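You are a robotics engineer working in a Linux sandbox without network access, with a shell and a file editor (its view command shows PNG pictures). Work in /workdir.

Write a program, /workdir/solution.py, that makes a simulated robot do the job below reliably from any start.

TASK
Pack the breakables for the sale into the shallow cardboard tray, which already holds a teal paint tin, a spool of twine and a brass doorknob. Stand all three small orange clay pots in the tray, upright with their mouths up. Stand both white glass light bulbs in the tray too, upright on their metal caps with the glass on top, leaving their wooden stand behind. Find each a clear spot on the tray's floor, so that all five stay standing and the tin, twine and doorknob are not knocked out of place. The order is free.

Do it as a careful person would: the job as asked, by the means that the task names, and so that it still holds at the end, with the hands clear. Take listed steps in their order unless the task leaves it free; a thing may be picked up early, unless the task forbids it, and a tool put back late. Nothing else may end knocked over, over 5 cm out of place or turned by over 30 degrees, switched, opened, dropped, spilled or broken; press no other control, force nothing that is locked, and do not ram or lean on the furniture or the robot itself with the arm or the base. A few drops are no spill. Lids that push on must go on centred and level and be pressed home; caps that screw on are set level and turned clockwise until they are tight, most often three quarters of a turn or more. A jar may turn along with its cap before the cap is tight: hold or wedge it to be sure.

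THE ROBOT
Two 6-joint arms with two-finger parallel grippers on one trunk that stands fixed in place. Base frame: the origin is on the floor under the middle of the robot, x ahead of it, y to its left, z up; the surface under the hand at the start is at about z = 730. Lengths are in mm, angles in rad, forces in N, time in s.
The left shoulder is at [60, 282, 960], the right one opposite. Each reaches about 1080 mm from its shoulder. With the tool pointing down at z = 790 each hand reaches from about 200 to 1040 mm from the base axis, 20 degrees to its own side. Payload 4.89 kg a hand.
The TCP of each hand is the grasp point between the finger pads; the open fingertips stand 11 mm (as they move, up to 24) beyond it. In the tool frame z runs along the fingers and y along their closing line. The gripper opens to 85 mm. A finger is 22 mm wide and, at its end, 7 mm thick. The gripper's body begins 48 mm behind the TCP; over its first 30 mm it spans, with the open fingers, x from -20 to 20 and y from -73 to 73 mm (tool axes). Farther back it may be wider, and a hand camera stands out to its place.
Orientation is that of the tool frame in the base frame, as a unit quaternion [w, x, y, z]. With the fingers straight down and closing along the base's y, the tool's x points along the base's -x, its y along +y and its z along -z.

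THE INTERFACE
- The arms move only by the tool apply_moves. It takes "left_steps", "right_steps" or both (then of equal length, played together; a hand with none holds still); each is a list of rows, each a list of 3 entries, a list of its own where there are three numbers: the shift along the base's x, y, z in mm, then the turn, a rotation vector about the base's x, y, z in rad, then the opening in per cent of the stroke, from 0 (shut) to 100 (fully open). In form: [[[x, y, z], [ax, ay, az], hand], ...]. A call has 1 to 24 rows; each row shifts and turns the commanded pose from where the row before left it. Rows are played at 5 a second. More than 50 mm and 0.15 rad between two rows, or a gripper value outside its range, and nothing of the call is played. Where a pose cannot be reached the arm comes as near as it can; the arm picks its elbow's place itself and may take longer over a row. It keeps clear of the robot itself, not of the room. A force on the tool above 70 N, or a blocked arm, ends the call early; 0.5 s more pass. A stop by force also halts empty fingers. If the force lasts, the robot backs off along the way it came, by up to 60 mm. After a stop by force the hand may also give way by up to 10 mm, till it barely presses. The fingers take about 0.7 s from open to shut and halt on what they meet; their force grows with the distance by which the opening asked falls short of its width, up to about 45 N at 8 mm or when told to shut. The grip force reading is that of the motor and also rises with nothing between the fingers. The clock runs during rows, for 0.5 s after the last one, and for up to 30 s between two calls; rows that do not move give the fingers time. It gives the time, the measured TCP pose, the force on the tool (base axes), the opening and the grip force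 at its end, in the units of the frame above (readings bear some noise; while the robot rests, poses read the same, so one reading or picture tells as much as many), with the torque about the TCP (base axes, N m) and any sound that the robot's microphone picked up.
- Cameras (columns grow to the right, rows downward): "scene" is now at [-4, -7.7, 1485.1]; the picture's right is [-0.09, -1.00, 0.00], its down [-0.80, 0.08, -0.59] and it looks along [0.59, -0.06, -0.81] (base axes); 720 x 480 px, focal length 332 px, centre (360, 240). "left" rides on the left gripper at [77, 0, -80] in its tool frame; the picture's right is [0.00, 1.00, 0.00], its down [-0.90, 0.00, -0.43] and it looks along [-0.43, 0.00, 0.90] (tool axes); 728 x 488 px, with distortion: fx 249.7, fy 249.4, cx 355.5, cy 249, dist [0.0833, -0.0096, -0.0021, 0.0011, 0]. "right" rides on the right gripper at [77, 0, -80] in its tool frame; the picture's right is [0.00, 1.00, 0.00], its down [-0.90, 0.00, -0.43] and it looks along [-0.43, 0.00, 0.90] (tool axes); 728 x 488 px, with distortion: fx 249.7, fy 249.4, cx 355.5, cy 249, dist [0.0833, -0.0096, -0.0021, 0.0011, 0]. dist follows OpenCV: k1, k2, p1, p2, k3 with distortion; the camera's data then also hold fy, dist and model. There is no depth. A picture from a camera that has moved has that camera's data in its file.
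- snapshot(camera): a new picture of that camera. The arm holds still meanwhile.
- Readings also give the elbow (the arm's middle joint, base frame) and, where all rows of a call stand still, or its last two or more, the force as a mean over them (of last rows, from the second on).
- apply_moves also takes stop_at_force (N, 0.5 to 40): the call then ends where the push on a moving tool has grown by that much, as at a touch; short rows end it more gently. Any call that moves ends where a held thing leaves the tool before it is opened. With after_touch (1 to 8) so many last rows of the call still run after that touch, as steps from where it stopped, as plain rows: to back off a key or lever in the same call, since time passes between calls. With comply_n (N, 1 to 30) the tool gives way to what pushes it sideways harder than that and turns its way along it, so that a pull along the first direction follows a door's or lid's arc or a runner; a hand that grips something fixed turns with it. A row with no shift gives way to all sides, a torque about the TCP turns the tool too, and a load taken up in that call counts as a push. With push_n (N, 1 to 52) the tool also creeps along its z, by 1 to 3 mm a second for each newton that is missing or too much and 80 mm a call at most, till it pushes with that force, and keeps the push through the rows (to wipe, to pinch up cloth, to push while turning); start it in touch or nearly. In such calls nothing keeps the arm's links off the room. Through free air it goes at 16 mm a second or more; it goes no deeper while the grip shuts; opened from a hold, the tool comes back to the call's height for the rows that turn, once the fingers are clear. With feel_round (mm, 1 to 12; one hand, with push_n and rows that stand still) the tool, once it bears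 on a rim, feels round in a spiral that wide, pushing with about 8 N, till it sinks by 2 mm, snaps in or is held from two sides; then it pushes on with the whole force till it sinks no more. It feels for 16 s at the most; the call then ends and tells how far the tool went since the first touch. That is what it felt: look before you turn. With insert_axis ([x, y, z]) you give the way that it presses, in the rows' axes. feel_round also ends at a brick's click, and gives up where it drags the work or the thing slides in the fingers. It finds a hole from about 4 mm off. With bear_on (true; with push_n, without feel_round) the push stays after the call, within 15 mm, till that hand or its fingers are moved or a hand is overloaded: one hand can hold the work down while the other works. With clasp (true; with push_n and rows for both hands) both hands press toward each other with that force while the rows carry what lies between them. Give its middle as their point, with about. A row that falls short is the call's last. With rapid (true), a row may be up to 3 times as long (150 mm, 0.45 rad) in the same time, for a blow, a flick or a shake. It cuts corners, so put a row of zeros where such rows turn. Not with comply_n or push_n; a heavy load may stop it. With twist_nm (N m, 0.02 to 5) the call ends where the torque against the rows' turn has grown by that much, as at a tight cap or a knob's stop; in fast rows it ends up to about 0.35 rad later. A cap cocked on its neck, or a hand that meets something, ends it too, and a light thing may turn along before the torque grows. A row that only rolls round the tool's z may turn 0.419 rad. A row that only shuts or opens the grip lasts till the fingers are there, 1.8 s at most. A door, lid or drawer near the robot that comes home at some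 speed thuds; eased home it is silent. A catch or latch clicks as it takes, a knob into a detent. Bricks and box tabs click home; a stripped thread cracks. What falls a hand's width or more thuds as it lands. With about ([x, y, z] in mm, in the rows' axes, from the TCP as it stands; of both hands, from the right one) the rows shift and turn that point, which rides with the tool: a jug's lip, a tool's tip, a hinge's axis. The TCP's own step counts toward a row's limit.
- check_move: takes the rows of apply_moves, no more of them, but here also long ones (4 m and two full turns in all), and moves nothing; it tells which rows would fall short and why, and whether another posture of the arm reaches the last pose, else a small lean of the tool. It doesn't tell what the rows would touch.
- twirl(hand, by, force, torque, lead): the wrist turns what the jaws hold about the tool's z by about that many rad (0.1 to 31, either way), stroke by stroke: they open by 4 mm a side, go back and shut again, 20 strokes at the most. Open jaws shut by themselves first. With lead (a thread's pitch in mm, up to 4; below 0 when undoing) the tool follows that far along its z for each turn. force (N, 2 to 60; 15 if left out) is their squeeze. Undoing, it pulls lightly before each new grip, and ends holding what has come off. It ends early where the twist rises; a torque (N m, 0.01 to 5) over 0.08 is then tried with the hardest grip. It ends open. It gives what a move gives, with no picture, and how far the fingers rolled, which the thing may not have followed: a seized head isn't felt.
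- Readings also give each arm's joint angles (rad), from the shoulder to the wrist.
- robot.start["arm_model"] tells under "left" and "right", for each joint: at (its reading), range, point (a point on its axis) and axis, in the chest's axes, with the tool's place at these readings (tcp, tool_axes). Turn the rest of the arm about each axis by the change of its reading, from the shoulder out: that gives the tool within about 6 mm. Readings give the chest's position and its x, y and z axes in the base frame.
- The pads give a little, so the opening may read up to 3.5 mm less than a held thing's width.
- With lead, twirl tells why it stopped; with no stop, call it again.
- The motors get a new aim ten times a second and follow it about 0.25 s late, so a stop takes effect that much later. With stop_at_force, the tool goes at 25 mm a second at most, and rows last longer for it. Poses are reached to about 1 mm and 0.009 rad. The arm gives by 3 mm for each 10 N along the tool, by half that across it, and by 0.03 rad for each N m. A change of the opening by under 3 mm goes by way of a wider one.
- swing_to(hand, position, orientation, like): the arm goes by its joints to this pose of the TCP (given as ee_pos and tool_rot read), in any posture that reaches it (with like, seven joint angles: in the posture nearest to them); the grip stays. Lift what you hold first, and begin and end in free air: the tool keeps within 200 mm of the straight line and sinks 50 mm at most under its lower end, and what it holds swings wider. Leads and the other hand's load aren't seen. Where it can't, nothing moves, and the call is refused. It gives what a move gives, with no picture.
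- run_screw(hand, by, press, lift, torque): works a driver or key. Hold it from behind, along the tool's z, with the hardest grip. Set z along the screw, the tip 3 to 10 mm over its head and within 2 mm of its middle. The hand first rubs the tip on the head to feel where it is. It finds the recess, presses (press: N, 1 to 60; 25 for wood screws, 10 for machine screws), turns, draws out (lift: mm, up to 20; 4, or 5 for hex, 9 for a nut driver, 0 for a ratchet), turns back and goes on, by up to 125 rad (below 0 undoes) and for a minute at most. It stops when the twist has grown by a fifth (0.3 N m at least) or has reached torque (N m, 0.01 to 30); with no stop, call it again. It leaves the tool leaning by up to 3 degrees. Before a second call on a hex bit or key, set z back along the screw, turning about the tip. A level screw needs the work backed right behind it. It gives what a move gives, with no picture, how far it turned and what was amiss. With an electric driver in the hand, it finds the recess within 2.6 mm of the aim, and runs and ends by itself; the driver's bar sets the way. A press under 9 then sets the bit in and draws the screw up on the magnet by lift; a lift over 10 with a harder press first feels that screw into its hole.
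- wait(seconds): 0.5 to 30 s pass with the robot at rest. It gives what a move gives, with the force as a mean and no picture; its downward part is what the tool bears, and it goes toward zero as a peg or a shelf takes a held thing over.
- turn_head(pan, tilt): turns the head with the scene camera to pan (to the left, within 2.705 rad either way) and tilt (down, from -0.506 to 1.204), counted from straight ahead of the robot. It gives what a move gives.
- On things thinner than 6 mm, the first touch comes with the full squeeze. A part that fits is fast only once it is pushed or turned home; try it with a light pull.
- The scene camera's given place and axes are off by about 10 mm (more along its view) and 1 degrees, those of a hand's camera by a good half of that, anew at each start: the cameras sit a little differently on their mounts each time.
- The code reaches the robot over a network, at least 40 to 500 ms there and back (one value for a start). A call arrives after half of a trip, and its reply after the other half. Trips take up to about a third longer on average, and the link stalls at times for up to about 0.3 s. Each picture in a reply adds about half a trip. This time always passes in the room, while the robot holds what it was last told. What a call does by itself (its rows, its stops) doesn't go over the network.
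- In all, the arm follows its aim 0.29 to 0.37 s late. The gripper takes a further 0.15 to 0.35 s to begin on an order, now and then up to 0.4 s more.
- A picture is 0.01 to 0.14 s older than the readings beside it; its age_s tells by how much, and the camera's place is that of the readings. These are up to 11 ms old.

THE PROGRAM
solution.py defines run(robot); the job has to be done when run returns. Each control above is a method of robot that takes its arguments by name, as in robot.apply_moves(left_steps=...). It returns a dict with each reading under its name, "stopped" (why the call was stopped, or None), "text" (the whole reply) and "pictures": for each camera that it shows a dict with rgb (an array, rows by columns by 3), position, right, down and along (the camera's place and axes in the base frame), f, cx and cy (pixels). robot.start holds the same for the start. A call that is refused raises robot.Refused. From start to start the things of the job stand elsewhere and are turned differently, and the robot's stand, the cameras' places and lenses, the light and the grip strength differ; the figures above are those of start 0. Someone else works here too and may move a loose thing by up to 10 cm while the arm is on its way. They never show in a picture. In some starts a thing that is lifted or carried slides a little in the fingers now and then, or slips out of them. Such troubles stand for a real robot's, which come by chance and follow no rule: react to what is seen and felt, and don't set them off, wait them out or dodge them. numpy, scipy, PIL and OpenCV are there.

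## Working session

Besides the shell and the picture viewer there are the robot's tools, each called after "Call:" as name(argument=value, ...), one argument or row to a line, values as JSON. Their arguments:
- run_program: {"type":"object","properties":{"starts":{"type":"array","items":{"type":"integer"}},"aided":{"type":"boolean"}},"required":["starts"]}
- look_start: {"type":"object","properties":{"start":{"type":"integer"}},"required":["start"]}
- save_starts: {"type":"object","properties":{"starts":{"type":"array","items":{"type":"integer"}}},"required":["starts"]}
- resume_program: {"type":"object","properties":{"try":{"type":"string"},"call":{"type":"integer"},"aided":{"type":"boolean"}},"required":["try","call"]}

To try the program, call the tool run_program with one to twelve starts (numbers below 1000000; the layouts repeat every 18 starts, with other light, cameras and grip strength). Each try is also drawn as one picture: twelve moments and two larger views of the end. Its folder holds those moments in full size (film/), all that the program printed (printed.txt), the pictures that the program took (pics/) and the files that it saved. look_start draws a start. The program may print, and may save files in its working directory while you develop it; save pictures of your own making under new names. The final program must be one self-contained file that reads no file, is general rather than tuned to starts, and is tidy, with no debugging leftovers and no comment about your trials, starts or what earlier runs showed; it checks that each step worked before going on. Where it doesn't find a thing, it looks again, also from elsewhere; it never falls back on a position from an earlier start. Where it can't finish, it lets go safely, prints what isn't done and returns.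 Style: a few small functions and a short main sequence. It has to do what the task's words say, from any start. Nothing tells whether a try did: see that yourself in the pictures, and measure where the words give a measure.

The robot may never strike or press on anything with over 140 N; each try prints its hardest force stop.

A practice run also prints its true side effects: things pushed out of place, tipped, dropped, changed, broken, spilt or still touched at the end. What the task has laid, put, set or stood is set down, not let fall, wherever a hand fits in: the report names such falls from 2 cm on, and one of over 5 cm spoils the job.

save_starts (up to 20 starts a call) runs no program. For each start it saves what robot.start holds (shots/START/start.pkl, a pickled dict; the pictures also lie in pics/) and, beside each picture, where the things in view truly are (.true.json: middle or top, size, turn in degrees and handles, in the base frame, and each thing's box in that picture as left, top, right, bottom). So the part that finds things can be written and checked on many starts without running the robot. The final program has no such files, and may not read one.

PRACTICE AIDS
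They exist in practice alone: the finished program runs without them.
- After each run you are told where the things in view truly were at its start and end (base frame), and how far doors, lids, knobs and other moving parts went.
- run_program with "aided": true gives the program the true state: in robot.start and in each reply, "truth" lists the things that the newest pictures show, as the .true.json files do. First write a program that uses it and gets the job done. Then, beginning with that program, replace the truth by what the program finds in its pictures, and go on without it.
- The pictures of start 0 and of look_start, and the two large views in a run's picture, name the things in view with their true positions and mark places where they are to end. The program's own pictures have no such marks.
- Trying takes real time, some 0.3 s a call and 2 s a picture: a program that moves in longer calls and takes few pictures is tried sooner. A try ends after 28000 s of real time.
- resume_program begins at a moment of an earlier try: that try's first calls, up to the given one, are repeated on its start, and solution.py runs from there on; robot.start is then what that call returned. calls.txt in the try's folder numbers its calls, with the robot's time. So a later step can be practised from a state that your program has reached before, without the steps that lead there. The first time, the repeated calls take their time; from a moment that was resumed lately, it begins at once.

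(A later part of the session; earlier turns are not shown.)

Call:
run_program(
  starts=[6010,6007,6008,6005],
  aided=true,
)

```text
start 6010: the program ran to its end; ended at 122 s after 64 calls; force stops 0; side effects: none; picture: runs/042_start6010/film.png
truly, at the start (base frame, mm): clay pot middle [456.0, -432.0, 765.0], turned -106.0 degrees; cob tray top [575.0, -50.0, 734.0], turned -90.0 degrees; clay pot middle [461.0, 240.0, 765.0], turned 144.0 degrees; clay pot middle [597.0, 496.0, 765.0], turned -81.0 degrees; light bulb middle [1000.0, 70.0, 788.0], turned -90.0 degrees; light bulb middle [1000.0, -10.0, 788.0], turned -90.0 degrees; enamel tin middle [643.0, -175.0, 783.0], turned 180.0 degrees; twine spool middle [500.0, -185.0, 764.0], turned 180.0 degrees; brass doorknob middle [567.0, -190.0, 764.0], turned 180.0 degrees; cob tray middle [575.0, -50.0, 757.0], turned -90.0 degrees; right screw middle [820.0, 275.0, 806.0], slid to 0.0 (shut 0.0, open 24.0); left screw middle [820.0, 385.0, 806.0], slid to 0.0 (shut 0.0, open 24.0); sale ticket middle [750.0, 120.0, 731.0], turned -92.0 degrees; long screwdriver middle [759.0, -61.0, 742.0], turned -85.0 degrees; screw block middle [820.0, 330.0, 760.0], turned -90.0 degrees; chair leg middle [725.0, -390.0, 750.0], turned -90.0 degrees
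truly, at the end (base frame, mm): clay pot middle [456.0, -432.0, 765.0], turned -106.0 degrees; cob tray top [575.0, -50.0, 734.0], turned -90.0 degrees; clay pot middle [461.0, 240.0, 765.0], turned 144.0 degrees; clay pot middle [597.0, 496.0, 765.0], turned -81.0 degrees; light bulb middle [1000.0, 70.0, 788.0], turned -90.0 degrees; light bulb middle [1000.0, -10.0, 788.0], turned -90.0 degrees; enamel tin middle [643.0, -175.0, 783.0], turned 180.0 degrees; twine spool middle [500.0, -185.0, 764.0], turned 180.0 degrees; brass doorknob middle [567.0, -190.0, 764.0], turned 180.0 degrees; chair leg middle [725.0, -390.0, 750.0], turned -90.0 degrees; sold stamp middle [740.0, 620.0, 769.0], turned -100.0 degrees; earth strap middle [770.0, -600.0, 737.0], turned -95.0 degrees; chair rail middle [810.0, -391.0, 742.0], turned 176.0 degrees
truly, parts that move: right screw slides from 0 (shut) to 24 (open) mm: 0 at the start, 0 to 0 on the way, 0 at the end; left screw slides from 0 (shut) to 24 (open) mm: 0 at the start, 0 to 0 on the way, 0 at the end; glue gun trigger slides from 0 (shut) to 12 (open) mm: -0 at the start, -0 to -0 on the way, -0 at the end; glue gun switch turns from 0 (shut) to 50 (open) degrees: -0 at the start, -0 to -0 on the way, -0 at the end
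[900. 175.] left [ 776.  124. 1027.] bulb 0.96 [999. -12. 738.] 1.00 bulb 0.84 [1000.   68.  738.] 1.00
[650. 175.] left [ 713.   96. 1042.]
[400. 175.] left [ 460.   93. 1043.] pot 0.92 [460. 239. 730.] 1.00
[ 900. -175.] right [ 777. -122. 1029.] bulb 0.74 [1001.   -8.  738.] 1.00
[ 650. -175.] right [ 710.  -96. 1042.]
[ 400. -175.] right [ 462.  -96. 1043.] pot 0.96 [ 454. -434.  730.] 1.00

start 6007: the program ran to its end; ended at 127 s after 64 calls; force stops 0; side effects: none; picture: runs/042_start6007/film.png
truly, at the start (base frame, mm): clay pot middle [444.0, -510.0, 765.0], turned 168.0 degrees; cob tray top [425.0, -50.0, 734.0], turned -90.0 degrees; clay pot middle [425.0, 302.0, 765.0], turned 46.0 degrees; clay pot middle [461.0, 545.0, 765.0], turned -24.0 degrees; light bulb middle [850.0, 70.0, 788.0], turned -90.0 degrees; light bulb middle [850.0, -10.0, 788.0], turned -90.0 degrees; enamel tin middle [493.0, -175.0, 783.0], turned 180.0 degrees; twine spool middle [350.0, -185.0, 764.0], turned 180.0 degrees; brass doorknob middle [417.0, -190.0, 764.0], turned 180.0 degrees; left screw middle [670.0, 385.0, 806.0], slid to 0.0 (shut 0.0, open 24.0); right screw middle [670.0, 275.0, 806.0], slid to 0.0 (shut 0.0, open 24.0); screw block middle [670.0, 330.0, 760.0], turned -90.0 degrees; chair leg middle [575.0, -390.0, 750.0], turned -90.0 degrees; torch battery middle [844.0, 300.0, 760.0], turned -84.0 degrees; chair rail middle [660.0, -391.0, 742.0], turned 176.0 degrees; dead battery box middle [710.0, 540.0, 767.0], turned -90.0 degrees
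truly, at the end (base frame, mm): clay pot middle [444.0, -510.0, 765.0], turned 168.0 degrees; cob tray top [425.0, -50.0, 734.0], turned -90.0 degrees; clay pot middle [425.0, 302.0, 765.0], turned 46.0 degrees; clay pot middle [461.0, 545.0, 765.0], turned -24.0 degrees; light bulb middle [850.0, 70.0, 788.0], turned -90.0 degrees; light bulb middle [850.0, -10.0, 788.0], turned -90.0 degrees; enamel tin middle [493.0, -175.0, 783.0], turned 180.0 degrees; twine spool middle [350.0, -185.0, 764.0], turned 180.0 degrees; brass doorknob middle [417.0, -190.0, 764.0], turned 180.0 degrees; chair leg middle [575.0, -390.0, 750.0], turned -90.0 degrees; left screw middle [670.0, 385.0, 806.0], slid to 0.0 (shut 0.0, open 24.0); sold stamp middle [590.0, 620.0, 769.0], turned -100.0 degrees; cash box key middle [624.0, 710.0, 838.0], turned 180.0 degrees; cash box lock middle [624.0, 710.0, 820.0], turned to 0.0 degrees (shut 0.0, open 90.0); earth strap middle [620.0, -600.0, 737.0], turned -95.0 degrees; chair rail middle [660.0, -391.0, 742.0], turned 176.0 degrees
truly, parts that move: left screw slides from 0 (shut) to 24 (open) mm: 0 at the start, 0 to 0 on the way, 0 at the end; right screw slides from 0 (shut) to 24 (open) mm: 0 at the start, 0 to 0 on the way, 0 at the end; cash box lock turns from 0 (shut) to 90 (open) degrees: 0 at the start, 0 to 0 on the way, 0 at the end; cell tester probe slides from 0 (shut) to 22 (open) mm: -0 at the start, -0 to -0 on the way, -0 at the end; spring scale pan slides from 0 (shut) to 24 (open) mm: 0.1 at the start, 0.1 to 0.1 on the way, 0.1 at the end; glue gun switch turns from 0 (shut) to 50 (open) degrees: -0 at the start, -0 to -0 on the way, -0 at the end; glue gun trigger slides from 0 (shut) to 12 (open) mm: -0 at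 the start, -0 to -0 on the way, -0 at the end
[900. 175.] left [ 777.  123. 1028.] bulb 0.93 [850.  68. 738.] 1.00 bulb 0.85 [850.  -9. 738.] 1.00
[650. 175.] left [ 712.   96. 1043.] bulb 0.99 [850. -11. 738.] 1.00 bulb 0.87 [850.  68. 738.] 1.00
[400. 175.] left [ 462.   95. 1043.] pot 0.94 [426. 301. 730.] 1.00
[ 900. -175.] right [ 779. -121. 1029.] bulb 0.90 [850.  -7. 738.] 1.00
[ 650. -175.] right [ 712.  -96. 1043.] bulb 0.96 [850.  -8. 738.] 1.00 bulb 0.76 [855.  80. 730.] 1.00
[ 400. -175.] right [ 462.  -95. 1043.]

start 6008: the program ran to its end; ended at 113 s after 63 calls; force stops 0; side effects: none; picture: runs/042_start6008/film.png
truly, at the start (base frame, mm): clay pot middle [504.0, -442.0, 765.0], turned -151.0 degrees; cob tray top [525.0, 0.0, 734.0], turned -90.0 degrees; clay pot middle [446.0, 383.0, 765.0], turned 93.0 degrees; clay pot middle [584.0, 539.0, 765.0], turned -79.0 degrees; light bulb middle [950.0, 120.0, 788.0], turned -90.0 degrees; light bulb middle [950.0, 40.0, 788.0], turned -90.0 degrees; enamel tin middle [593.0, -125.0, 783.0], turned 180.0 degrees; twine spool middle [450.0, -135.0, 764.0], turned 180.0 degrees; brass doorknob middle [517.0, -140.0, 764.0], turned 180.0 degrees; right screw middle [770.0, 325.0, 806.0], slid to 0.0 (shut 0.0, open 24.0); left screw middle [770.0, 435.0, 806.0], slid to 0.0 (shut 0.0, open 24.0); screw block middle [770.0, 380.0, 760.0], turned -90.0 degrees; cob tray middle [525.0, 0.0, 757.0], turned -90.0 degrees; sale ticket middle [700.0, 170.0, 731.0], turned -92.0 degrees; long screwdriver middle [709.0, -11.0, 742.0], turned -85.0 degrees; chair leg middle [675.0, -340.0, 750.0], turned -90.0 degrees
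truly, at the end (base frame, mm): clay pot middle [504.0, -442.0, 765.0], turned -151.0 degrees; cob tray top [525.0, 0.0, 734.0], turned -90.0 degrees; clay pot middle [446.0, 383.0, 765.0], turned 93.0 degrees; clay pot middle [584.0, 539.0, 765.0], turned -79.0 degrees; light bulb middle [950.0, 120.0, 788.0], turned -90.0 degrees; light bulb middle [950.0, 40.0, 788.0], turned -90.0 degrees; enamel tin middle [593.0, -125.0, 783.0], turned 180.0 degrees; twine spool middle [450.0, -135.0, 764.0], turned 180.0 degrees; brass doorknob middle [517.0, -140.0, 764.0], turned 180.0 degrees; chair leg middle [675.0, -340.0, 750.0], turned -90.0 degrees; earth strap middle [720.0, -550.0, 737.0], turned -95.0 degrees; sold stamp middle [690.0, 670.0, 769.0], turned -100.0 degrees; screw block middle [770.0, 380.0, 760.0], turned -90.0 degrees; cash box key middle [724.0, 760.0, 838.0], turned 180.0 degrees; cash box lock middle [724.0, 760.0, 820.0], turned to 0.0 degrees (shut 0.0, open 90.0); chair rail middle [760.0, -341.0, 742.0], turned 176.0 degrees
truly, parts that move: right screw slides from 0 (shut) to 24 (open) mm: 0 at the start, 0 to 0 on the way, 0 at the end; left screw slides from 0 (shut) to 24 (open) mm: 0 at the start, 0 to 0 on the way, 0 at the end; cash box lock turns from 0 (shut) to 90 (open) degrees: 0 at the start, 0 to 0 on the way, 0 at the end; glue gun switch turns from 0 (shut) to 50 (open) degrees: -0 at the start, -0 to -0 on the way, -0 at the end; glue gun trigger slides from 0 (shut) to 12 (open) mm: -0 at the start, -0 to -0 on the way, -0 at the end; spring scale pan slides from 0 (shut) to 24 (open) mm: 0.1 at the start, 0.1 to 0.1 on the way, 0.1 at the end
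[900. 175.] left [ 777.  124. 1024.] bulb 0.96 [949.  40. 738.] 1.00 bulb 0.83 [950. 121. 738.] 1.00
[650. 175.] left [ 710.   93. 1038.]
[400. 175.] left [ 462.   94. 1043.] pot 0.95 [446. 382. 730.] 1.00
[ 900. -175.] right [ 779. -119. 1026.] bulb 0.79 [953.  40. 738.] 1.00
[ 650. -175.] right [ 716.  -94. 1042.] pot 0.95 [ 507. -441.  730.] 1.00
[ 400. -175.] right [ 461.  -93. 1044.] pot 0.96 [ 505. -442.  730.] 1.00

start 6005: the program ran to its end; ended at 122 s after 64 calls; force stops 0; side effects: none; picture: runs/042_start6005/film.png
truly, at the start (base frame, mm): clay pot middle [393.0, -410.0, 765.0], turned 100.0 degrees; cob tray top [475.0, -100.0, 734.0], turned -90.0 degrees; clay pot middle [389.0, 278.0, 765.0], turned 34.0 degrees; clay pot middle [434.0, 412.0, 765.0], turned -160.0 degrees; light bulb middle [900.0, 20.0, 788.0], turned -90.0 degrees; light bulb middle [900.0, -60.0, 788.0], turned -90.0 degrees; enamel tin middle [543.0, -225.0, 783.0], turned 180.0 degrees; twine spool middle [400.0, -235.0, 764.0], turned -180.0 degrees; brass doorknob middle [467.0, -240.0, 764.0], turned -180.0 degrees; left screw middle [720.0, 335.0, 806.0], slid to 0.0 (shut 0.0, open 24.0); right screw middle [720.0, 225.0, 806.0], slid to 0.0 (shut 0.0, open 24.0); screw block middle [720.0, 280.0, 760.0], turned -90.0 degrees; chair leg middle [625.0, -440.0, 750.0], turned -90.0 degrees; chair rail middle [710.0, -441.0, 742.0], turned 176.0 degrees; sale ticket middle [650.0, 70.0, 731.0], turned -92.0 degrees; cob tray middle [475.0, -100.0, 757.0], turned -90.0 degrees
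truly, at the end (base frame, mm): clay pot middle [393.0, -410.0, 765.0], turned 100.0 degrees; cob tray top [475.0, -100.0, 734.0], turned -90.0 degrees; clay pot middle [389.0, 278.0, 765.0], turned 34.0 degrees; clay pot middle [434.0, 412.0, 765.0], turned -160.0 degrees; light bulb middle [900.0, 20.0, 788.0], turned -90.0 degrees; light bulb middle [900.0, -60.0, 788.0], turned -90.0 degrees; enamel tin middle [543.0, -225.0, 783.0], turned 180.0 degrees; twine spool middle [400.0, -235.0, 764.0], turned -180.0 degrees; brass doorknob middle [467.0, -240.0, 764.0], turned -180.0 degrees; chair leg middle [625.0, -440.0, 750.0], turned -90.0 degrees; cash box key middle [674.0, 660.0, 838.0], turned 180.0 degrees; sold stamp middle [640.0, 570.0, 769.0], turned -100.0 degrees; cash box lock middle [674.0, 660.0, 820.0], turned to 0.0 degrees (shut 0.0, open 90.0); chair rail middle [710.0, -441.0, 742.0], turned 176.0 degrees; dead battery box middle [760.0, 490.0, 767.0], turned -90.0 degrees; earth strap middle [670.0, -650.0, 737.0], turned -95.0 degrees
truly, parts that move: left screw slides from 0 (shut) to 24 (open) mm: 0 at the start, 0 to 0 on the way, 0 at the end; right screw slides from 0 (shut) to 24 (open) mm: 0 at the start, 0 to 0 on the way, 0 at the end; cash box lock turns from 0 (shut) to 90 (open) degrees: 0 at the start, 0 to 0 on the way, 0 at the end; driver trigger slides from 0 (shut) to 4 (open) mm: -0 at the start, -0 to -0 on the way, -0 at the end; spring scale pan slides from 0 (shut) to 24 (open) mm: 0.1 at the start, 0.1 to 0.1 on the way, 0.1 at the end
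[900. 175.] left [ 782.  121. 1032.] bulb 0.90 [900.  18. 738.] 1.00 bulb 0.81 [902. -62. 738.] 1.00
[650. 175.] left [ 712.   96. 1041.]
[400. 175.] left [ 461.   94. 1043.] pot 0.95 [434. 411. 730.] 1.00 pot 0.95 [389. 278. 730.] 1.00
[ 900. -175.] right [ 778. -121. 1026.] bulb 0.85 [900.  20. 738.] 1.00 bulb 0.84 [901. -60. 738.] 1.00
[ 650. -175.] right [ 712.  -96. 1040.]
[ 400. -175.] right [ 462.  -96. 1043.] pot 0.96 [ 394. -410.  730.] 1.00
```

```bash
cd /workdir; cp dev/sol.py solution.py; cp dev/sol.py dev/sol_v5.py; tail -3 solution.py
```

```text
        for arm in bench.arms:
            stand_down(arm)
    report(bench)
```

Call:
run_program(
  starts=[7000,7001,7002,7003,7004,7005,7006,7007,7008,7018],
)

```text
start 7000: the program ran to its end; ended at 343 s after 199 calls; force stops 0; side effects: none; picture: runs/043_start7000/film.png
truly, at the start (base frame, mm): clay pot middle [456.0, -432.0, 765.0], turned -106.0 degrees; cob tray top [575.0, -50.0, 734.0], turned -90.0 degrees; clay pot middle [461.0, 240.0, 765.0], turned 144.0 degrees; clay pot middle [597.0, 496.0, 765.0], turned -81.0 degrees; light bulb middle [1000.0, 70.0, 788.0], turned -90.0 degrees; light bulb middle [1000.0, -10.0, 788.0], turned -90.0 degrees; enamel tin middle [643.0, -175.0, 783.0], turned 180.0 degrees; twine spool middle [500.0, -185.0, 764.0], turned 180.0 degrees; brass doorknob middle [567.0, -190.0, 764.0], turned 180.0 degrees; cob tray middle [575.0, -50.0, 757.0], turned -90.0 degrees; right screw middle [820.0, 275.0, 806.0], slid to 0.0 (shut 0.0, open 24.0); sale ticket middle [750.0, 120.0, 731.0], turned -92.0 degrees; chair leg middle [725.0, -390.0, 750.0], turned -90.0 degrees; left screw middle [820.0, 385.0, 806.0], slid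 to 0.0 (shut 0.0, open 24.0); screw block middle [820.0, 330.0, 760.0], turned -90.0 degrees; long screwdriver middle [759.0, -61.0, 742.0], turned -85.0 degrees
truly, at the end (base frame, mm): clay pot middle [564.0, -107.0, 769.0], turned -8.0 degrees; cob tray top [575.0, -50.0, 734.0], turned -90.0 degrees; clay pot middle [539.0, 75.0, 769.0], turned 104.0 degrees; clay pot middle [517.0, -24.0, 769.0], turned -179.0 degrees; light bulb middle [635.0, 59.0, 784.0], turned -80.0 degrees; light bulb middle [633.0, -31.0, 784.0], turned -80.0 degrees; enamel tin middle [643.0, -175.0, 783.0], turned 180.0 degrees; twine spool middle [500.0, -185.0, 764.0], turned 180.0 degrees; brass doorknob middle [567.0, -190.0, 764.0], turned 180.0 degrees; chair leg middle [725.0, -390.0, 750.0], turned -90.0 degrees; sold stamp middle [740.0, 620.0, 769.0], turned -100.0 degrees; earth strap middle [770.0, -600.0, 737.0], turned -95.0 degrees; chair rail middle [810.0, -391.0, 742.0], turned 176.0 degrees
truly, parts that move: right screw slides from 0 (shut) to 24 (open) mm: 0 at the start, 0 to 0 on the way, 0 at the end; left screw slides from 0 (shut) to 24 (open) mm: 0 at the start, 0 to 0 on the way, 0 at the end; cash box handle turns from 0 (shut) to 90 (open) degrees: -0 at the start, -0 to -0 on the way, -0 at the end; cash box lid turns from 0 (shut) to 108 (open) degrees: -0 at the start, -0 to -0 on the way, -0 at the end; cash box lock turns from 0 (shut) to 90 (open) degrees: 0 at the start, 0 to 0 on the way, 0 at the end; cell tester probe slides from 0 (shut) to 22 (open) mm: -0 at the start, -0 to -0 on the way, -0 at the end; bulb tester test key slides from 0 (shut) to 4 (open) mm: -0 at the start, -0 to -0 on the way, -0 at the end; spring scale pan slides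 from 0 (shut) to 24 (open) mm: 0.1 at the start, 0.1 to 0.1 on the way, 0.1 at the end
Done: 3 of 3 pots seen standing in the tray.
Done: 2 of 2 bulbs seen standing in the tray.

start 7001: the program ran to its end; ended at 261 s after 152 calls; force stops 0; side effects: none; picture: runs/043_start7001/film.png
truly, at the start (base frame, mm): clay pot middle [535.0, -263.0, 765.0], turned -85.0 degrees; cob tray top [525.0, 0.0, 734.0], turned -90.0 degrees; clay pot middle [399.0, 355.0, 765.0], turned 180.0 degrees; clay pot middle [688.0, 553.0, 765.0], turned 16.0 degrees; light bulb middle [950.0, 120.0, 788.0], turned -90.0 degrees; light bulb middle [950.0, 40.0, 788.0], turned -90.0 degrees; enamel tin middle [593.0, -125.0, 783.0], turned 180.0 degrees; twine spool middle [450.0, -135.0, 764.0], turned 180.0 degrees; brass doorknob middle [517.0, -140.0, 764.0], turned 180.0 degrees; left screw middle [770.0, 435.0, 806.0], slid to 0.0 (shut 0.0, open 24.0); right screw middle [770.0, 325.0, 806.0], slid to 0.0 (shut 0.0, open 24.0); cob tray middle [525.0, 0.0, 757.0], turned -90.0 degrees; screw block middle [770.0, 380.0, 760.0], turned -90.0 degrees; chair leg middle [675.0, -340.0, 750.0], turned -90.0 degrees; long screwdriver middle [709.0, -11.0, 742.0], turned -85.0 degrees; chair rail middle [760.0, -341.0, 742.0], turned 176.0 degrees
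truly, at the end (base frame, mm): clay pot middle [518.0, -60.0, 769.0], turned -75.0 degrees; cob tray top [525.0, 0.0, 734.0], turned -90.0 degrees; clay pot middle [492.0, 123.0, 769.0], turned 120.0 degrees; clay pot middle [466.0, 22.0, 769.0], turned -14.0 degrees; light bulb middle [590.0, 109.0, 784.0], turned -80.0 degrees; light bulb middle [585.0, 15.0, 784.0], turned -130.0 degrees; enamel tin middle [593.0, -125.0, 783.0], turned 180.0 degrees; twine spool middle [450.0, -135.0, 764.0], turned 180.0 degrees; brass doorknob middle [517.0, -140.0, 764.0], turned 180.0 degrees; chair leg middle [675.0, -340.0, 750.0], turned -90.0 degrees; left screw middle [770.0, 435.0, 806.0], slid to 0.0 (shut 0.0, open 24.0); earth strap middle [720.0, -550.0, 737.0], turned -95.0 degrees; sold stamp middle [690.0, 670.0, 769.0], turned -100.0 degrees; right screw middle [770.0, 325.0, 806.0], slid to 0.0 (shut 0.0, open 24.0); screw block middle [770.0, 380.0, 760.0], turned -90.0 degrees; chair rail middle [760.0, -341.0, 742.0], turned 176.0 degrees
truly, parts that move: left screw slides from 0 (shut) to 24 (open) mm: 0 at the start, 0 to 0 on the way, 0 at the end; right screw slides from 0 (shut) to 24 (open) mm: 0 at the start, 0 to 0 on the way, 0 at the end; spring scale pan slides from 0 (shut) to 24 (open) mm: 0.1 at the start, 0.1 to 0.1 on the way, 0.1 at the end; cash box lock turns from 0 (shut) to 90 (open) degrees: 0 at the start, 0 to 0 on the way, 0 at the end; cell tester probe slides from 0 (shut) to 22 (open) mm: -0 at the start, -0 to -0 on the way, -0 at the end; bulb tester test key slides from 0 (shut) to 4 (open) mm: -0 at the start, -0 to -0 on the way, -0 at the end
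Done: 3 of 3 pots seen standing in the tray.
Done: 2 of 2 bulbs seen standing in the tray.

start 7002: the program ran to its end; ended at 277 s after 152 calls; force stops 0; side effects: none; picture: runs/043_start7002/film.png
truly, at the start (base frame, mm): clay pot middle [402.0, -361.0, 765.0], turned -80.0 degrees; cob tray top [475.0, -50.0, 734.0], turned -90.0 degrees; clay pot middle [359.0, 392.0, 765.0], turned -117.0 degrees; clay pot middle [538.0, 389.0, 765.0], turned 6.0 degrees; light bulb middle [900.0, 70.0, 788.0], turned -90.0 degrees; light bulb middle [900.0, -10.0, 788.0], turned -90.0 degrees; enamel tin middle [543.0, -175.0, 783.0], turned 180.0 degrees; twine spool middle [400.0, -185.0, 764.0], turned 180.0 degrees; brass doorknob middle [467.0, -190.0, 764.0], turned 180.0 degrees; right screw middle [720.0, 275.0, 806.0], slid to 0.0 (shut 0.0, open 24.0); left screw middle [720.0, 385.0, 806.0], slid to 0.0 (shut 0.0, open 24.0); screw block middle [720.0, 330.0, 760.0], turned -90.0 degrees; torch battery middle [894.0, 300.0, 760.0], turned -84.0 degrees; torch battery middle [896.0, 235.0, 760.0], turned -115.0 degrees; sale ticket middle [650.0, 120.0, 731.0], turned -92.0 degrees; torch battery middle [897.0, 170.0, 760.0], turned -61.0 degrees
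truly, at the end (base frame, mm): clay pot middle [468.0, -114.0, 769.0], turned 10.0 degrees; cob tray top [475.0, -50.0, 734.0], turned -90.0 degrees; clay pot middle [416.0, -31.0, 769.0], turned -136.0 degrees; clay pot middle [441.0, 69.0, 769.0], turned -54.0 degrees; light bulb middle [539.0, 51.0, 784.0], turned -79.0 degrees; light bulb middle [533.0, -37.0, 784.0], turned -60.0 degrees; enamel tin middle [543.0, -175.0, 783.0], turned 180.0 degrees; twine spool middle [400.0, -185.0, 764.0], turned 180.0 degrees; brass doorknob middle [467.0, -190.0, 764.0], turned 180.0 degrees; chair leg middle [625.0, -390.0, 750.0], turned -90.0 degrees; left screw middle [720.0, 385.0, 806.0], slid to 0.0 (shut 0.0, open 24.0); sold stamp middle [640.0, 620.0, 769.0], turned -100.0 degrees; cash box key middle [674.0, 710.0, 838.0], turned 180.0 degrees; earth strap middle [670.0, -600.0, 737.0], turned -95.0 degrees; cash box lock middle [674.0, 710.0, 820.0], turned to 0.0 degrees (shut 0.0, open 90.0); chair rail middle [710.0, -391.0, 742.0], turned 176.0 degrees
truly, parts that move: right screw slides from 0 (shut) to 24 (open) mm: 0 at the start, 0 to 0 on the way, 0 at the end; left screw slides from 0 (shut) to 24 (open) mm: 0 at the start, 0 to 0 on the way, 0 at the end; spring scale pan slides from 0 (shut) to 24 (open) mm: 0.1 at the start, 0.1 to 0.1 on the way, 0.1 at the end; cell tester probe slides from 0 (shut) to 22 (open) mm: -0 at the start, -0 to -0 on the way, -0 at the end; bulb tester test key slides from 0 (shut) to 4 (open) mm: -0 at the start, -0 to -0 on the way, -0 at the end; cash box lock turns from 0 (shut) to 90 (open) degrees: 0 at the start, 0 to 0 on the way, 0 at the end
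Done: 3 of 3 pots seen standing in the tray.
Done: 2 of 2 bulbs seen standing in the tray.

start 7003: the program ran to its end; ended at 300 s after 176 calls; force stops 0; side effects: none; picture: runs/043_start7003/film.png
truly, at the start (base frame, mm): clay pot middle [477.0, -471.0, 765.0], turned 106.0 degrees; cob tray top [475.0, -100.0, 734.0], turned -90.0 degrees; clay pot middle [353.0, 204.0, 765.0], turned -102.0 degrees; clay pot middle [563.0, 187.0, 765.0], turned 176.0 degrees; light bulb middle [900.0, 20.0, 788.0], turned -90.0 degrees; light bulb middle [900.0, -60.0, 788.0], turned -90.0 degrees; enamel tin middle [543.0, -225.0, 783.0], turned 180.0 degrees; twine spool middle [400.0, -235.0, 764.0], turned -180.0 degrees; brass doorknob middle [467.0, -240.0, 764.0], turned -180.0 degrees; right screw middle [720.0, 225.0, 806.0], slid to 0.0 (shut 0.0, open 24.0); left screw middle [720.0, 335.0, 806.0], slid to 0.0 (shut 0.0, open 24.0); screw block middle [720.0, 280.0, 760.0], turned -90.0 degrees; chair leg middle [625.0, -440.0, 750.0], turned -90.0 degrees; sale ticket middle [650.0, 70.0, 731.0], turned -92.0 degrees; chair rail middle [710.0, -441.0, 742.0], turned 176.0 degrees; torch battery middle [894.0, 250.0, 760.0], turned -84.0 degrees
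truly, at the end (base frame, mm): clay pot middle [467.0, -163.0, 769.0], turned -155.0 degrees; cob tray top [475.0, -100.0, 734.0], turned -90.0 degrees; clay pot middle [413.0, -81.0, 769.0], turned -111.0 degrees; clay pot middle [438.0, 16.0, 769.0], turned -168.0 degrees; light bulb middle [539.0, 8.0, 784.0], turned -90.0 degrees; light bulb middle [535.0, -85.0, 784.0], turned -80.0 degrees; enamel tin middle [543.0, -225.0, 783.0], turned 180.0 degrees; twine spool middle [400.0, -235.0, 764.0], turned 180.0 degrees; brass doorknob middle [467.0, -240.0, 764.0], turned 180.0 degrees; chair leg middle [625.0, -440.0, 750.0], turned -90.0 degrees; cash box key middle [674.0, 660.0, 838.0], turned 180.0 degrees; sold stamp middle [640.0, 570.0, 769.0], turned -100.0 degrees; cash box lock middle [674.0, 660.0, 820.0], turned to 0.0 degrees (shut 0.0, open 90.0); left screw middle [720.0, 335.0, 806.0], slid to 0.0 (shut 0.0, open 24.0); chair rail middle [710.0, -441.0, 742.0], turned 176.0 degrees; dead battery box middle [760.0, 490.0, 767.0], turned -90.0 degrees
truly, parts that move: right screw slides from 0 (shut) to 24 (open) mm: 0 at the start, 0 to 0 on the way, 0 at the end; left screw slides from 0 (shut) to 24 (open) mm: 0 at the start, 0 to 0 on the way, 0 at the end; cash box lock turns from 0 (shut) to 90 (open) degrees: 0 at the start, 0 to 0 on the way, 0 at the end; spring scale pan slides from 0 (shut) to 24 (open) mm: 0.1 at the start, 0.1 to 0.1 on the way, 0.1 at the end; cell tester probe slides from 0 (shut) to 22 (open) mm: -0 at the start, -0 to -0 on the way, -0 at the end; bulb tester test key slides from 0 (shut) to 4 (open) mm: -0 at the start, -0 to -0 on the way, -0 at the end
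Done: 3 of 3 pots seen standing in the tray.
Done: 2 of 2 bulbs seen standing in the tray.

start 7004: the program ran to its end; ended at 368 s after 180 calls; force stops 0; side effects: none; picture: runs/043_start7004/film.png
truly, at the start (base frame, mm): clay pot middle [533.0, -557.0, 765.0], turned -71.0 degrees; cob tray top [475.0, -100.0, 734.0], turned -90.0 degrees; clay pot middle [453.0, 244.0, 765.0], turned -27.0 degrees; clay pot middle [424.0, 424.0, 765.0], turned 145.0 degrees; light bulb middle [900.0, 20.0, 788.0], turned -90.0 degrees; light bulb middle [900.0, -60.0, 788.0], turned -90.0 degrees; enamel tin middle [543.0, -225.0, 783.0], turned 180.0 degrees; twine spool middle [400.0, -235.0, 764.0], turned -180.0 degrees; brass doorknob middle [467.0, -240.0, 764.0], turned -180.0 degrees; right screw middle [720.0, 225.0, 806.0], slid to 0.0 (shut 0.0, open 24.0); chair leg middle [625.0, -440.0, 750.0], turned -90.0 degrees; left screw middle [720.0, 335.0, 806.0], slid to 0.0 (shut 0.0, open 24.0); cob tray middle [475.0, -100.0, 757.0], turned -90.0 degrees; screw block middle [720.0, 280.0, 760.0], turned -90.0 degrees; chair rail middle [710.0, -441.0, 742.0], turned 176.0 degrees; sale ticket middle [650.0, 70.0, 731.0], turned -92.0 degrees
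truly, at the end (base frame, mm): clay pot middle [468.0, -158.0, 769.0], turned -83.0 degrees; cob tray top [475.0, -100.0, 734.0], turned -90.0 degrees; clay pot middle [435.0, 22.0, 769.0], turned -72.0 degrees; clay pot middle [420.0, -71.0, 769.0], turned 94.0 degrees; light bulb middle [536.0, 15.0, 784.0], turned -96.0 degrees; light bulb middle [536.0, -77.0, 784.0], turned -81.0 degrees; enamel tin middle [543.0, -225.0, 783.0], turned -180.0 degrees; twine spool middle [400.0, -235.0, 764.0], turned -180.0 degrees; brass doorknob middle [467.0, -240.0, 764.0], turned -180.0 degrees; chair leg middle [625.0, -440.0, 750.0], turned -90.0 degrees; cash box key middle [674.0, 660.0, 838.0], turned 180.0 degrees; sold stamp middle [640.0, 570.0, 769.0], turned -100.0 degrees; cash box lock middle [674.0, 660.0, 820.0], turned to 0.0 degrees (shut 0.0, open 90.0); left screw middle [720.0, 335.0, 806.0], slid to 0.0 (shut 0.0, open 24.0); chair rail middle [710.0, -441.0, 742.0], turned 176.0 degrees; dead battery box middle [760.0, 490.0, 767.0], turned -90.0 degrees
truly, parts that move: right screw slides from 0 (shut) to 24 (open) mm: 0 at the start, 0 to 0 on the way, 0 at the end; left screw slides from 0 (shut) to 24 (open) mm: 0 at the start, 0 to 0 on the way, 0 at the end; cash box lock turns from 0 (shut) to 90 (open) degrees: 0 at the start, 0 to 0 on the way, 0 at the end; spring scale pan slides from 0 (shut) to 24 (open) mm: 0.1 at the start, 0.1 to 0.1 on the way, 0.1 at the end; cell tester probe slides from 0 (shut) to 22 (open) mm: -0 at the start, -0 to -0 on the way, -0 at the end; bulb tester test key slides from 0 (shut) to 4 (open) mm: -0 at the start, -0 to -0 on the way, -0 at the end
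Done: 3 of 3 pots seen standing in the tray.
Done: 2 of 2 bulbs seen standing in the tray.

start 7005: the program ran to its end; ended at 291 s after 152 calls; force stops 0; side effects: none; picture: runs/043_start7005/film.png
truly, at the start (base frame, mm): clay pot middle [387.0, -499.0, 765.0], turned 53.0 degrees; cob tray top [475.0, -50.0, 734.0], turned -90.0 degrees; clay pot middle [364.0, 257.0, 765.0], turned -9.0 degrees; clay pot middle [394.0, 494.0, 765.0], turned -122.0 degrees; light bulb middle [900.0, 70.0, 788.0], turned -90.0 degrees; light bulb middle [900.0, -10.0, 788.0], turned -90.0 degrees; enamel tin middle [543.0, -175.0, 783.0], turned 180.0 degrees; twine spool middle [400.0, -185.0, 764.0], turned 180.0 degrees; brass doorknob middle [467.0, -190.0, 764.0], turned 180.0 degrees; right screw middle [720.0, 275.0, 806.0], slid to 0.0 (shut 0.0, open 24.0); left screw middle [720.0, 385.0, 806.0], slid to 0.0 (shut 0.0, open 24.0); screw block middle [720.0, 330.0, 760.0], turned -90.0 degrees; torch battery middle [894.0, 300.0, 760.0], turned -84.0 degrees; torch battery middle [896.0, 235.0, 760.0], turned -115.0 degrees; dead battery box middle [760.0, 540.0, 767.0], turned -90.0 degrees; sale ticket middle [650.0, 120.0, 731.0], turned -92.0 degrees
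truly, at the end (base frame, mm): clay pot middle [462.0, -111.0, 769.0], turned 162.0 degrees; cob tray top [475.0, -50.0, 734.0], turned -90.0 degrees; clay pot middle [442.0, 71.0, 769.0], turned -48.0 degrees; clay pot middle [416.0, -25.0, 769.0], turned 178.0 degrees; light bulb middle [539.0, 42.0, 784.0], turned -80.0 degrees; light bulb middle [539.0, -51.0, 784.0], turned -100.0 degrees; enamel tin middle [543.0, -175.0, 783.0], turned 180.0 degrees; twine spool middle [400.0, -185.0, 764.0], turned 180.0 degrees; brass doorknob middle [467.0, -190.0, 764.0], turned 180.0 degrees; chair leg middle [625.0, -390.0, 750.0], turned -90.0 degrees; left screw middle [720.0, 385.0, 806.0], slid to 0.0 (shut 0.0, open 24.0); sold stamp middle [640.0, 620.0, 769.0], turned -100.0 degrees; cash box key middle [674.0, 710.0, 838.0], turned 180.0 degrees; cash box lock middle [674.0, 710.0, 820.0], turned to 0.0 degrees (shut 0.0, open 90.0); earth strap middle [670.0, -600.0, 737.0], turned -95.0 degrees; chair rail middle [710.0, -391.0, 742.0], turned 176.0 degrees
truly, parts that move: right screw slides from 0 (shut) to 24 (open) mm: 0 at the start, 0 to 0 on the way, 0 at the end; left screw slides from 0 (shut) to 24 (open) mm: 0 at the start, 0 to 0 on the way, 0 at the end; cash box lock turns from 0 (shut) to 90 (open) degrees: 0 at the start, 0 to 0 on the way, 0 at the end; spring scale pan slides from 0 (shut) to 24 (open) mm: 0.1 at the start, 0.1 to 0.1 on the way, 0.1 at the end; cell tester probe slides from 0 (shut) to 22 (open) mm: -0 at the start, -0 to -0 on the way, -0 at the end; bulb tester test key slides from 0 (shut) to 4 (open) mm: -0 at the start, -0 to -0 on the way, -0 at the end
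Done: 3 of 3 pots seen standing in the tray.
Done: 2 of 2 bulbs seen standing in the tray.

start 7006: the program ran to its end; ended at 309 s after 178 calls; force stops 0; side effects: none; picture: runs/043_start7006/film.png
truly, at the start (base frame, mm): clay pot middle [424.0, -469.0, 765.0], turned 166.0 degrees; cob tray top [475.0, -100.0, 734.0], turned -90.0 degrees; clay pot middle [566.0, 243.0, 765.0], turned 92.0 degrees; clay pot middle [505.0, 379.0, 765.0], turned -108.0 degrees; light bulb middle [900.0, 20.0, 788.0], turned -90.0 degrees; light bulb middle [900.0, -60.0, 788.0], turned -90.0 degrees; enamel tin middle [543.0, -225.0, 783.0], turned 180.0 degrees; twine spool middle [400.0, -235.0, 764.0], turned 180.0 degrees; brass doorknob middle [467.0, -240.0, 764.0], turned 180.0 degrees; left screw middle [720.0, 335.0, 806.0], slid to 0.0 (shut 0.0, open 24.0); right screw middle [720.0, 225.0, 806.0], slid to 0.0 (shut 0.0, open 24.0); screw block middle [720.0, 280.0, 760.0], turned -90.0 degrees; chair rail middle [710.0, -441.0, 742.0], turned 176.0 degrees; chair leg middle [625.0, -440.0, 750.0], turned -90.0 degrees; dead battery box middle [760.0, 490.0, 767.0], turned -90.0 degrees; driver trigger middle [890.0, 478.0, 796.0], slid to -0.0 (shut 0.0, open 4.0)
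truly, at the end (base frame, mm): clay pot middle [468.0, -170.0, 769.0], turned -100.0 degrees; cob tray top [475.0, -100.0, 734.0], turned -90.0 degrees; clay pot middle [437.0, 15.0, 769.0], turned 62.0 degrees; clay pot middle [416.0, -84.0, 769.0], turned -149.0 degrees; light bulb middle [538.0, -2.0, 784.0], turned -97.0 degrees; light bulb middle [530.0, -93.0, 784.0], turned -96.0 degrees; enamel tin middle [543.0, -225.0, 783.0], turned 180.0 degrees; twine spool middle [400.0, -235.0, 764.0], turned 180.0 degrees; brass doorknob middle [467.0, -240.0, 764.0], turned 180.0 degrees; chair leg middle [625.0, -440.0, 750.0], turned -90.0 degrees; cash box key middle [674.0, 660.0, 838.0], turned 180.0 degrees; sold stamp middle [640.0, 570.0, 769.0], turned -100.0 degrees; cash box lock middle [674.0, 660.0, 820.0], turned to 0.0 degrees (shut 0.0, open 90.0); left screw middle [720.0, 335.0, 806.0], slid to 0.0 (shut 0.0, open 24.0); chair rail middle [710.0, -441.0, 742.0], turned 176.0 degrees; dead battery box middle [760.0, 490.0, 767.0], turned -90.0 degrees
truly, parts that move: left screw slides from 0 (shut) to 24 (open) mm: 0 at the start, 0 to 0 on the way, 0 at the end; right screw slides from 0 (shut) to 24 (open) mm: 0 at the start, 0 to 0 on the way, 0 at the end; driver trigger slides from 0 (shut) to 4 (open) mm: -0 at the start, -0 to -0 on the way, -0 at the end; cash box lock turns from 0 (shut) to 90 (open) degrees: 0 at the start, 0 to 0 on the way, 0 at the end; glue gun trigger slides from 0 (shut) to 12 (open) mm: -0 at the start, -0 to -0 on the way, -0 at the end; spring scale pan slides from 0 (shut) to 24 (open) mm: 0.1 at the start, 0.1 to 0.1 on the way, 0.1 at the end; cell tester probe slides from 0 (shut) to 22 (open) mm: -0 at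 the start, -0 to -0 on the way, -0 at the end; bulb tester test key slides from 0 (shut) to 4 (open) mm: -0 at the start, -0 to -0 on the way, -0 at the end
Done: 3 of 3 pots seen standing in the tray.
Done: 2 of 2 bulbs seen standing in the tray.

start 7007: the program ran to its end; ended at 304 s after 175 calls; force stops 0; side effects: none; picture: runs/043_start7007/film.png
truly, at the start (base frame, mm): clay pot middle [420.0, -313.0, 765.0], turned -28.0 degrees; cob tray top [475.0, -50.0, 734.0], turned -90.0 degrees; clay pot middle [352.0, 375.0, 765.0], turned -3.0 degrees; clay pot middle [506.0, 500.0, 765.0], turned -44.0 degrees; light bulb middle [900.0, 70.0, 788.0], turned -90.0 degrees; light bulb middle [900.0, -10.0, 788.0], turned -90.0 degrees; enamel tin middle [543.0, -175.0, 783.0], turned 180.0 degrees; twine spool middle [400.0, -185.0, 764.0], turned 180.0 degrees; brass doorknob middle [467.0, -190.0, 764.0], turned 180.0 degrees; right screw middle [720.0, 275.0, 806.0], slid to 0.0 (shut 0.0, open 24.0); left screw middle [720.0, 385.0, 806.0], slid to 0.0 (shut 0.0, open 24.0); screw block middle [720.0, 330.0, 760.0], turned -90.0 degrees; long screwdriver middle [659.0, -61.0, 742.0], turned -85.0 degrees; sale ticket middle [650.0, 120.0, 731.0], turned -92.0 degrees; cob tray middle [475.0, -50.0, 757.0], turned -90.0 degrees; iron weight middle [900.0, -180.0, 759.0], turned -90.0 degrees
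truly, at the end (base frame, mm): clay pot middle [464.0, -113.0, 769.0], turned 52.0 degrees; cob tray top [475.0, -50.0, 734.0], turned -90.0 degrees; clay pot middle [439.0, 70.0, 769.0], turned -62.0 degrees; clay pot middle [413.0, -27.0, 769.0], turned -97.0 degrees; light bulb middle [541.0, 51.0, 784.0], turned -83.0 degrees; light bulb middle [534.0, -36.0, 784.0], turned -70.0 degrees; enamel tin middle [543.0, -175.0, 783.0], turned 180.0 degrees; twine spool middle [400.0, -185.0, 764.0], turned 180.0 degrees; brass doorknob middle [467.0, -190.0, 764.0], turned 180.0 degrees; chair leg middle [625.0, -390.0, 750.0], turned -90.0 degrees; left screw middle [720.0, 385.0, 806.0], slid to 0.0 (shut 0.0, open 24.0); sold stamp middle [640.0, 620.0, 769.0], turned -100.0 degrees; earth strap middle [670.0, -600.0, 737.0], turned -95.0 degrees; chair rail middle [710.0, -391.0, 742.0], turned 176.0 degrees; right screw middle [720.0, 275.0, 806.0], slid to 0.0 (shut 0.0, open 24.0); screw block middle [720.0, 330.0, 760.0], turned -90.0 degrees
truly, parts that move: right screw slides from 0 (shut) to 24 (open) mm: 0 at the start, 0 to 0 on the way, 0 at the end; left screw slides from 0 (shut) to 24 (open) mm: 0 at the start, 0 to 0 on the way, 0 at the end; cash box lock turns from 0 (shut) to 90 (open) degrees: 0 at the start, 0 to 0 on the way, 0 at the end; spring scale pan slides from 0 (shut) to 24 (open) mm: 0.1 at the start, 0.1 to 0.1 on the way, 0.1 at the end; cash box handle turns from 0 (shut) to 90 (open) degrees: -0 at the start, -0 to -0 on the way, -0 at the end; cell tester probe slides from 0 (shut) to 22 (open) mm: -0 at the start, -0 to -0 on the way, -0 at the end; bulb tester test key slides from 0 (shut) to 4 (open) mm: -0 at the start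, -0 to -0 on the way, -0 at the end
Done: 3 of 3 pots seen standing in the tray.
Done: 2 of 2 bulbs seen standing in the tray.

start 7008: the program ran to its end; ended at 261 s after 151 calls; force stops 0; side effects: none; picture: runs/043_start7008/film.png
truly, at the start (base frame, mm): clay pot middle [580.0, -553.0, 765.0], turned -42.0 degrees; cob tray top [525.0, -100.0, 734.0], turned -90.0 degrees; clay pot middle [508.0, 155.0, 765.0], turned 36.0 degrees; clay pot middle [658.0, 472.0, 765.0], turned 173.0 degrees; light bulb middle [950.0, 20.0, 788.0], turned -90.0 degrees; light bulb middle [950.0, -60.0, 788.0], turned -90.0 degrees; enamel tin middle [593.0, -225.0, 783.0], turned 180.0 degrees; twine spool middle [450.0, -235.0, 764.0], turned 180.0 degrees; brass doorknob middle [517.0, -240.0, 764.0], turned 180.0 degrees; cob tray middle [525.0, -100.0, 757.0], turned -90.0 degrees; right screw middle [770.0, 225.0, 806.0], slid to 0.0 (shut 0.0, open 24.0); left screw middle [770.0, 335.0, 806.0], slid to 0.0 (shut 0.0, open 24.0); long screwdriver middle [709.0, -111.0, 742.0], turned -85.0 degrees; screw block middle [770.0, 280.0, 760.0], turned -90.0 degrees; chair leg middle [675.0, -440.0, 750.0], turned -90.0 degrees; sale ticket middle [700.0, 70.0, 731.0], turned -92.0 degrees
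truly, at the end (base frame, mm): clay pot middle [514.0, -158.0, 769.0], turned -2.0 degrees; cob tray top [525.0, -100.0, 734.0], turned -90.0 degrees; clay pot middle [491.0, 21.0, 769.0], turned 6.0 degrees; clay pot middle [464.0, -74.0, 769.0], turned 113.0 degrees; light bulb middle [592.0, 3.0, 784.0], turned -90.0 degrees; light bulb middle [586.0, -85.0, 784.0], turned -80.0 degrees; enamel tin middle [593.0, -225.0, 783.0], turned 180.0 degrees; twine spool middle [450.0, -235.0, 764.0], turned 180.0 degrees; brass doorknob middle [517.0, -240.0, 764.0], turned 180.0 degrees; chair leg middle [675.0, -440.0, 750.0], turned -90.0 degrees; sold stamp middle [690.0, 570.0, 769.0], turned -100.0 degrees; chair rail middle [760.0, -441.0, 742.0], turned 176.0 degrees; earth strap middle [720.0, -650.0, 737.0], turned -95.0 degrees; dead battery box middle [810.0, 490.0, 767.0], turned -90.0 degrees; cash box handle middle [746.0, 750.0, 822.0], turned to -0.0 degrees (shut 0.0, open 90.0); screw block middle [770.0, 280.0, 760.0], turned -90.0 degrees
truly, parts that move: right screw slides from 0 (shut) to 24 (open) mm: 0 at the start, 0 to 0 on the way, 0 at the end; left screw slides from 0 (shut) to 24 (open) mm: 0 at the start, 0 to 0 on the way, 0 at the end; cash box lock turns from 0 (shut) to 90 (open) degrees: 0 at the start, 0 to 0 on the way, 0 at the end; cash box handle turns from 0 (shut) to 90 (open) degrees: -0 at the start, -0 to -0 on the way, -0 at the end; cell tester probe slides from 0 (shut) to 22 (open) mm: -0 at the start, -0 to -0 on the way, -0 at the end; bulb tester test key slides from 0 (shut) to 4 (open) mm: -0 at the start, -0 to -0 on the way, -0 at the end; spring scale pan slides from 0 (shut) to 24 (open) mm: 0.1 at the start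, 0.1 to 0.1 on the way, 0.1 at the end
Done: 3 of 3 pots seen standing in the tray.
Done: 2 of 2 bulbs seen standing in the tray.

start 7018: the program ran to its end; ended at 301 s after 172 calls; force stops 0; side effects: none; picture: runs/043_start7018/film.png
truly, at the start (base frame, mm): clay pot middle [456.0, -432.0, 765.0], turned -106.0 degrees; cob tray top [575.0, -50.0, 734.0], turned -90.0 degrees; clay pot middle [461.0, 240.0, 765.0], turned 144.0 degrees; clay pot middle [597.0, 496.0, 765.0], turned -81.0 degrees; light bulb middle [1000.0, 70.0, 788.0], turned -90.0 degrees; light bulb middle [1000.0, -10.0, 788.0], turned -90.0 degrees; enamel tin middle [643.0, -175.0, 783.0], turned 180.0 degrees; twine spool middle [500.0, -185.0, 764.0], turned 180.0 degrees; brass doorknob middle [567.0, -190.0, 764.0], turned 180.0 degrees; cob tray middle [575.0, -50.0, 757.0], turned -90.0 degrees; right screw middle [820.0, 275.0, 806.0], slid to 0.0 (shut 0.0, open 24.0); long screwdriver middle [759.0, -61.0, 742.0], turned -85.0 degrees; left screw middle [820.0, 385.0, 806.0], slid to 0.0 (shut 0.0, open 24.0); chair leg middle [725.0, -390.0, 750.0], turned -90.0 degrees; screw block middle [820.0, 330.0, 760.0], turned -90.0 degrees; sale ticket middle [750.0, 120.0, 731.0], turned -92.0 degrees
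truly, at the end (base frame, mm): clay pot middle [564.0, -107.0, 769.0], turned -3.0 degrees; cob tray top [575.0, -50.0, 734.0], turned -90.0 degrees; clay pot middle [541.0, 73.0, 769.0], turned 104.0 degrees; clay pot middle [517.0, -24.0, 769.0], turned -142.0 degrees; light bulb middle [641.0, 51.0, 784.0], turned -80.0 degrees; light bulb middle [638.0, -37.0, 784.0], turned -70.0 degrees; enamel tin middle [643.0, -175.0, 783.0], turned 180.0 degrees; twine spool middle [500.0, -185.0, 764.0], turned 180.0 degrees; brass doorknob middle [567.0, -190.0, 764.0], turned 180.0 degrees; chair leg middle [725.0, -390.0, 750.0], turned -90.0 degrees; sold stamp middle [740.0, 620.0, 769.0], turned -100.0 degrees; earth strap middle [770.0, -600.0, 737.0], turned -95.0 degrees; chair rail middle [810.0, -391.0, 742.0], turned 176.0 degrees
truly, parts that move: right screw slides from 0 (shut) to 24 (open) mm: 0 at the start, 0 to 0 on the way, 0 at the end; left screw slides from 0 (shut) to 24 (open) mm: 0 at the start, 0 to 0 on the way, 0 at the end; cash box handle turns from 0 (shut) to 90 (open) degrees: -0 at the start, -0 to -0 on the way, -0 at the end; cell tester probe slides from 0 (shut) to 22 (open) mm: -0 at the start, -0 to -0 on the way, -0 at the end; bulb tester test key slides from 0 (shut) to 4 (open) mm: -0 at the start, -0 to -0 on the way, -0 at the end; spring scale pan slides from 0 (shut) to 24 (open) mm: 0.1 at the start, 0.1 to 0.1 on the way, 0.1 at the end
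Done: 3 of 3 pots seen standing in the tray.
Done: 2 of 2 bulbs seen standing in the tray.
```

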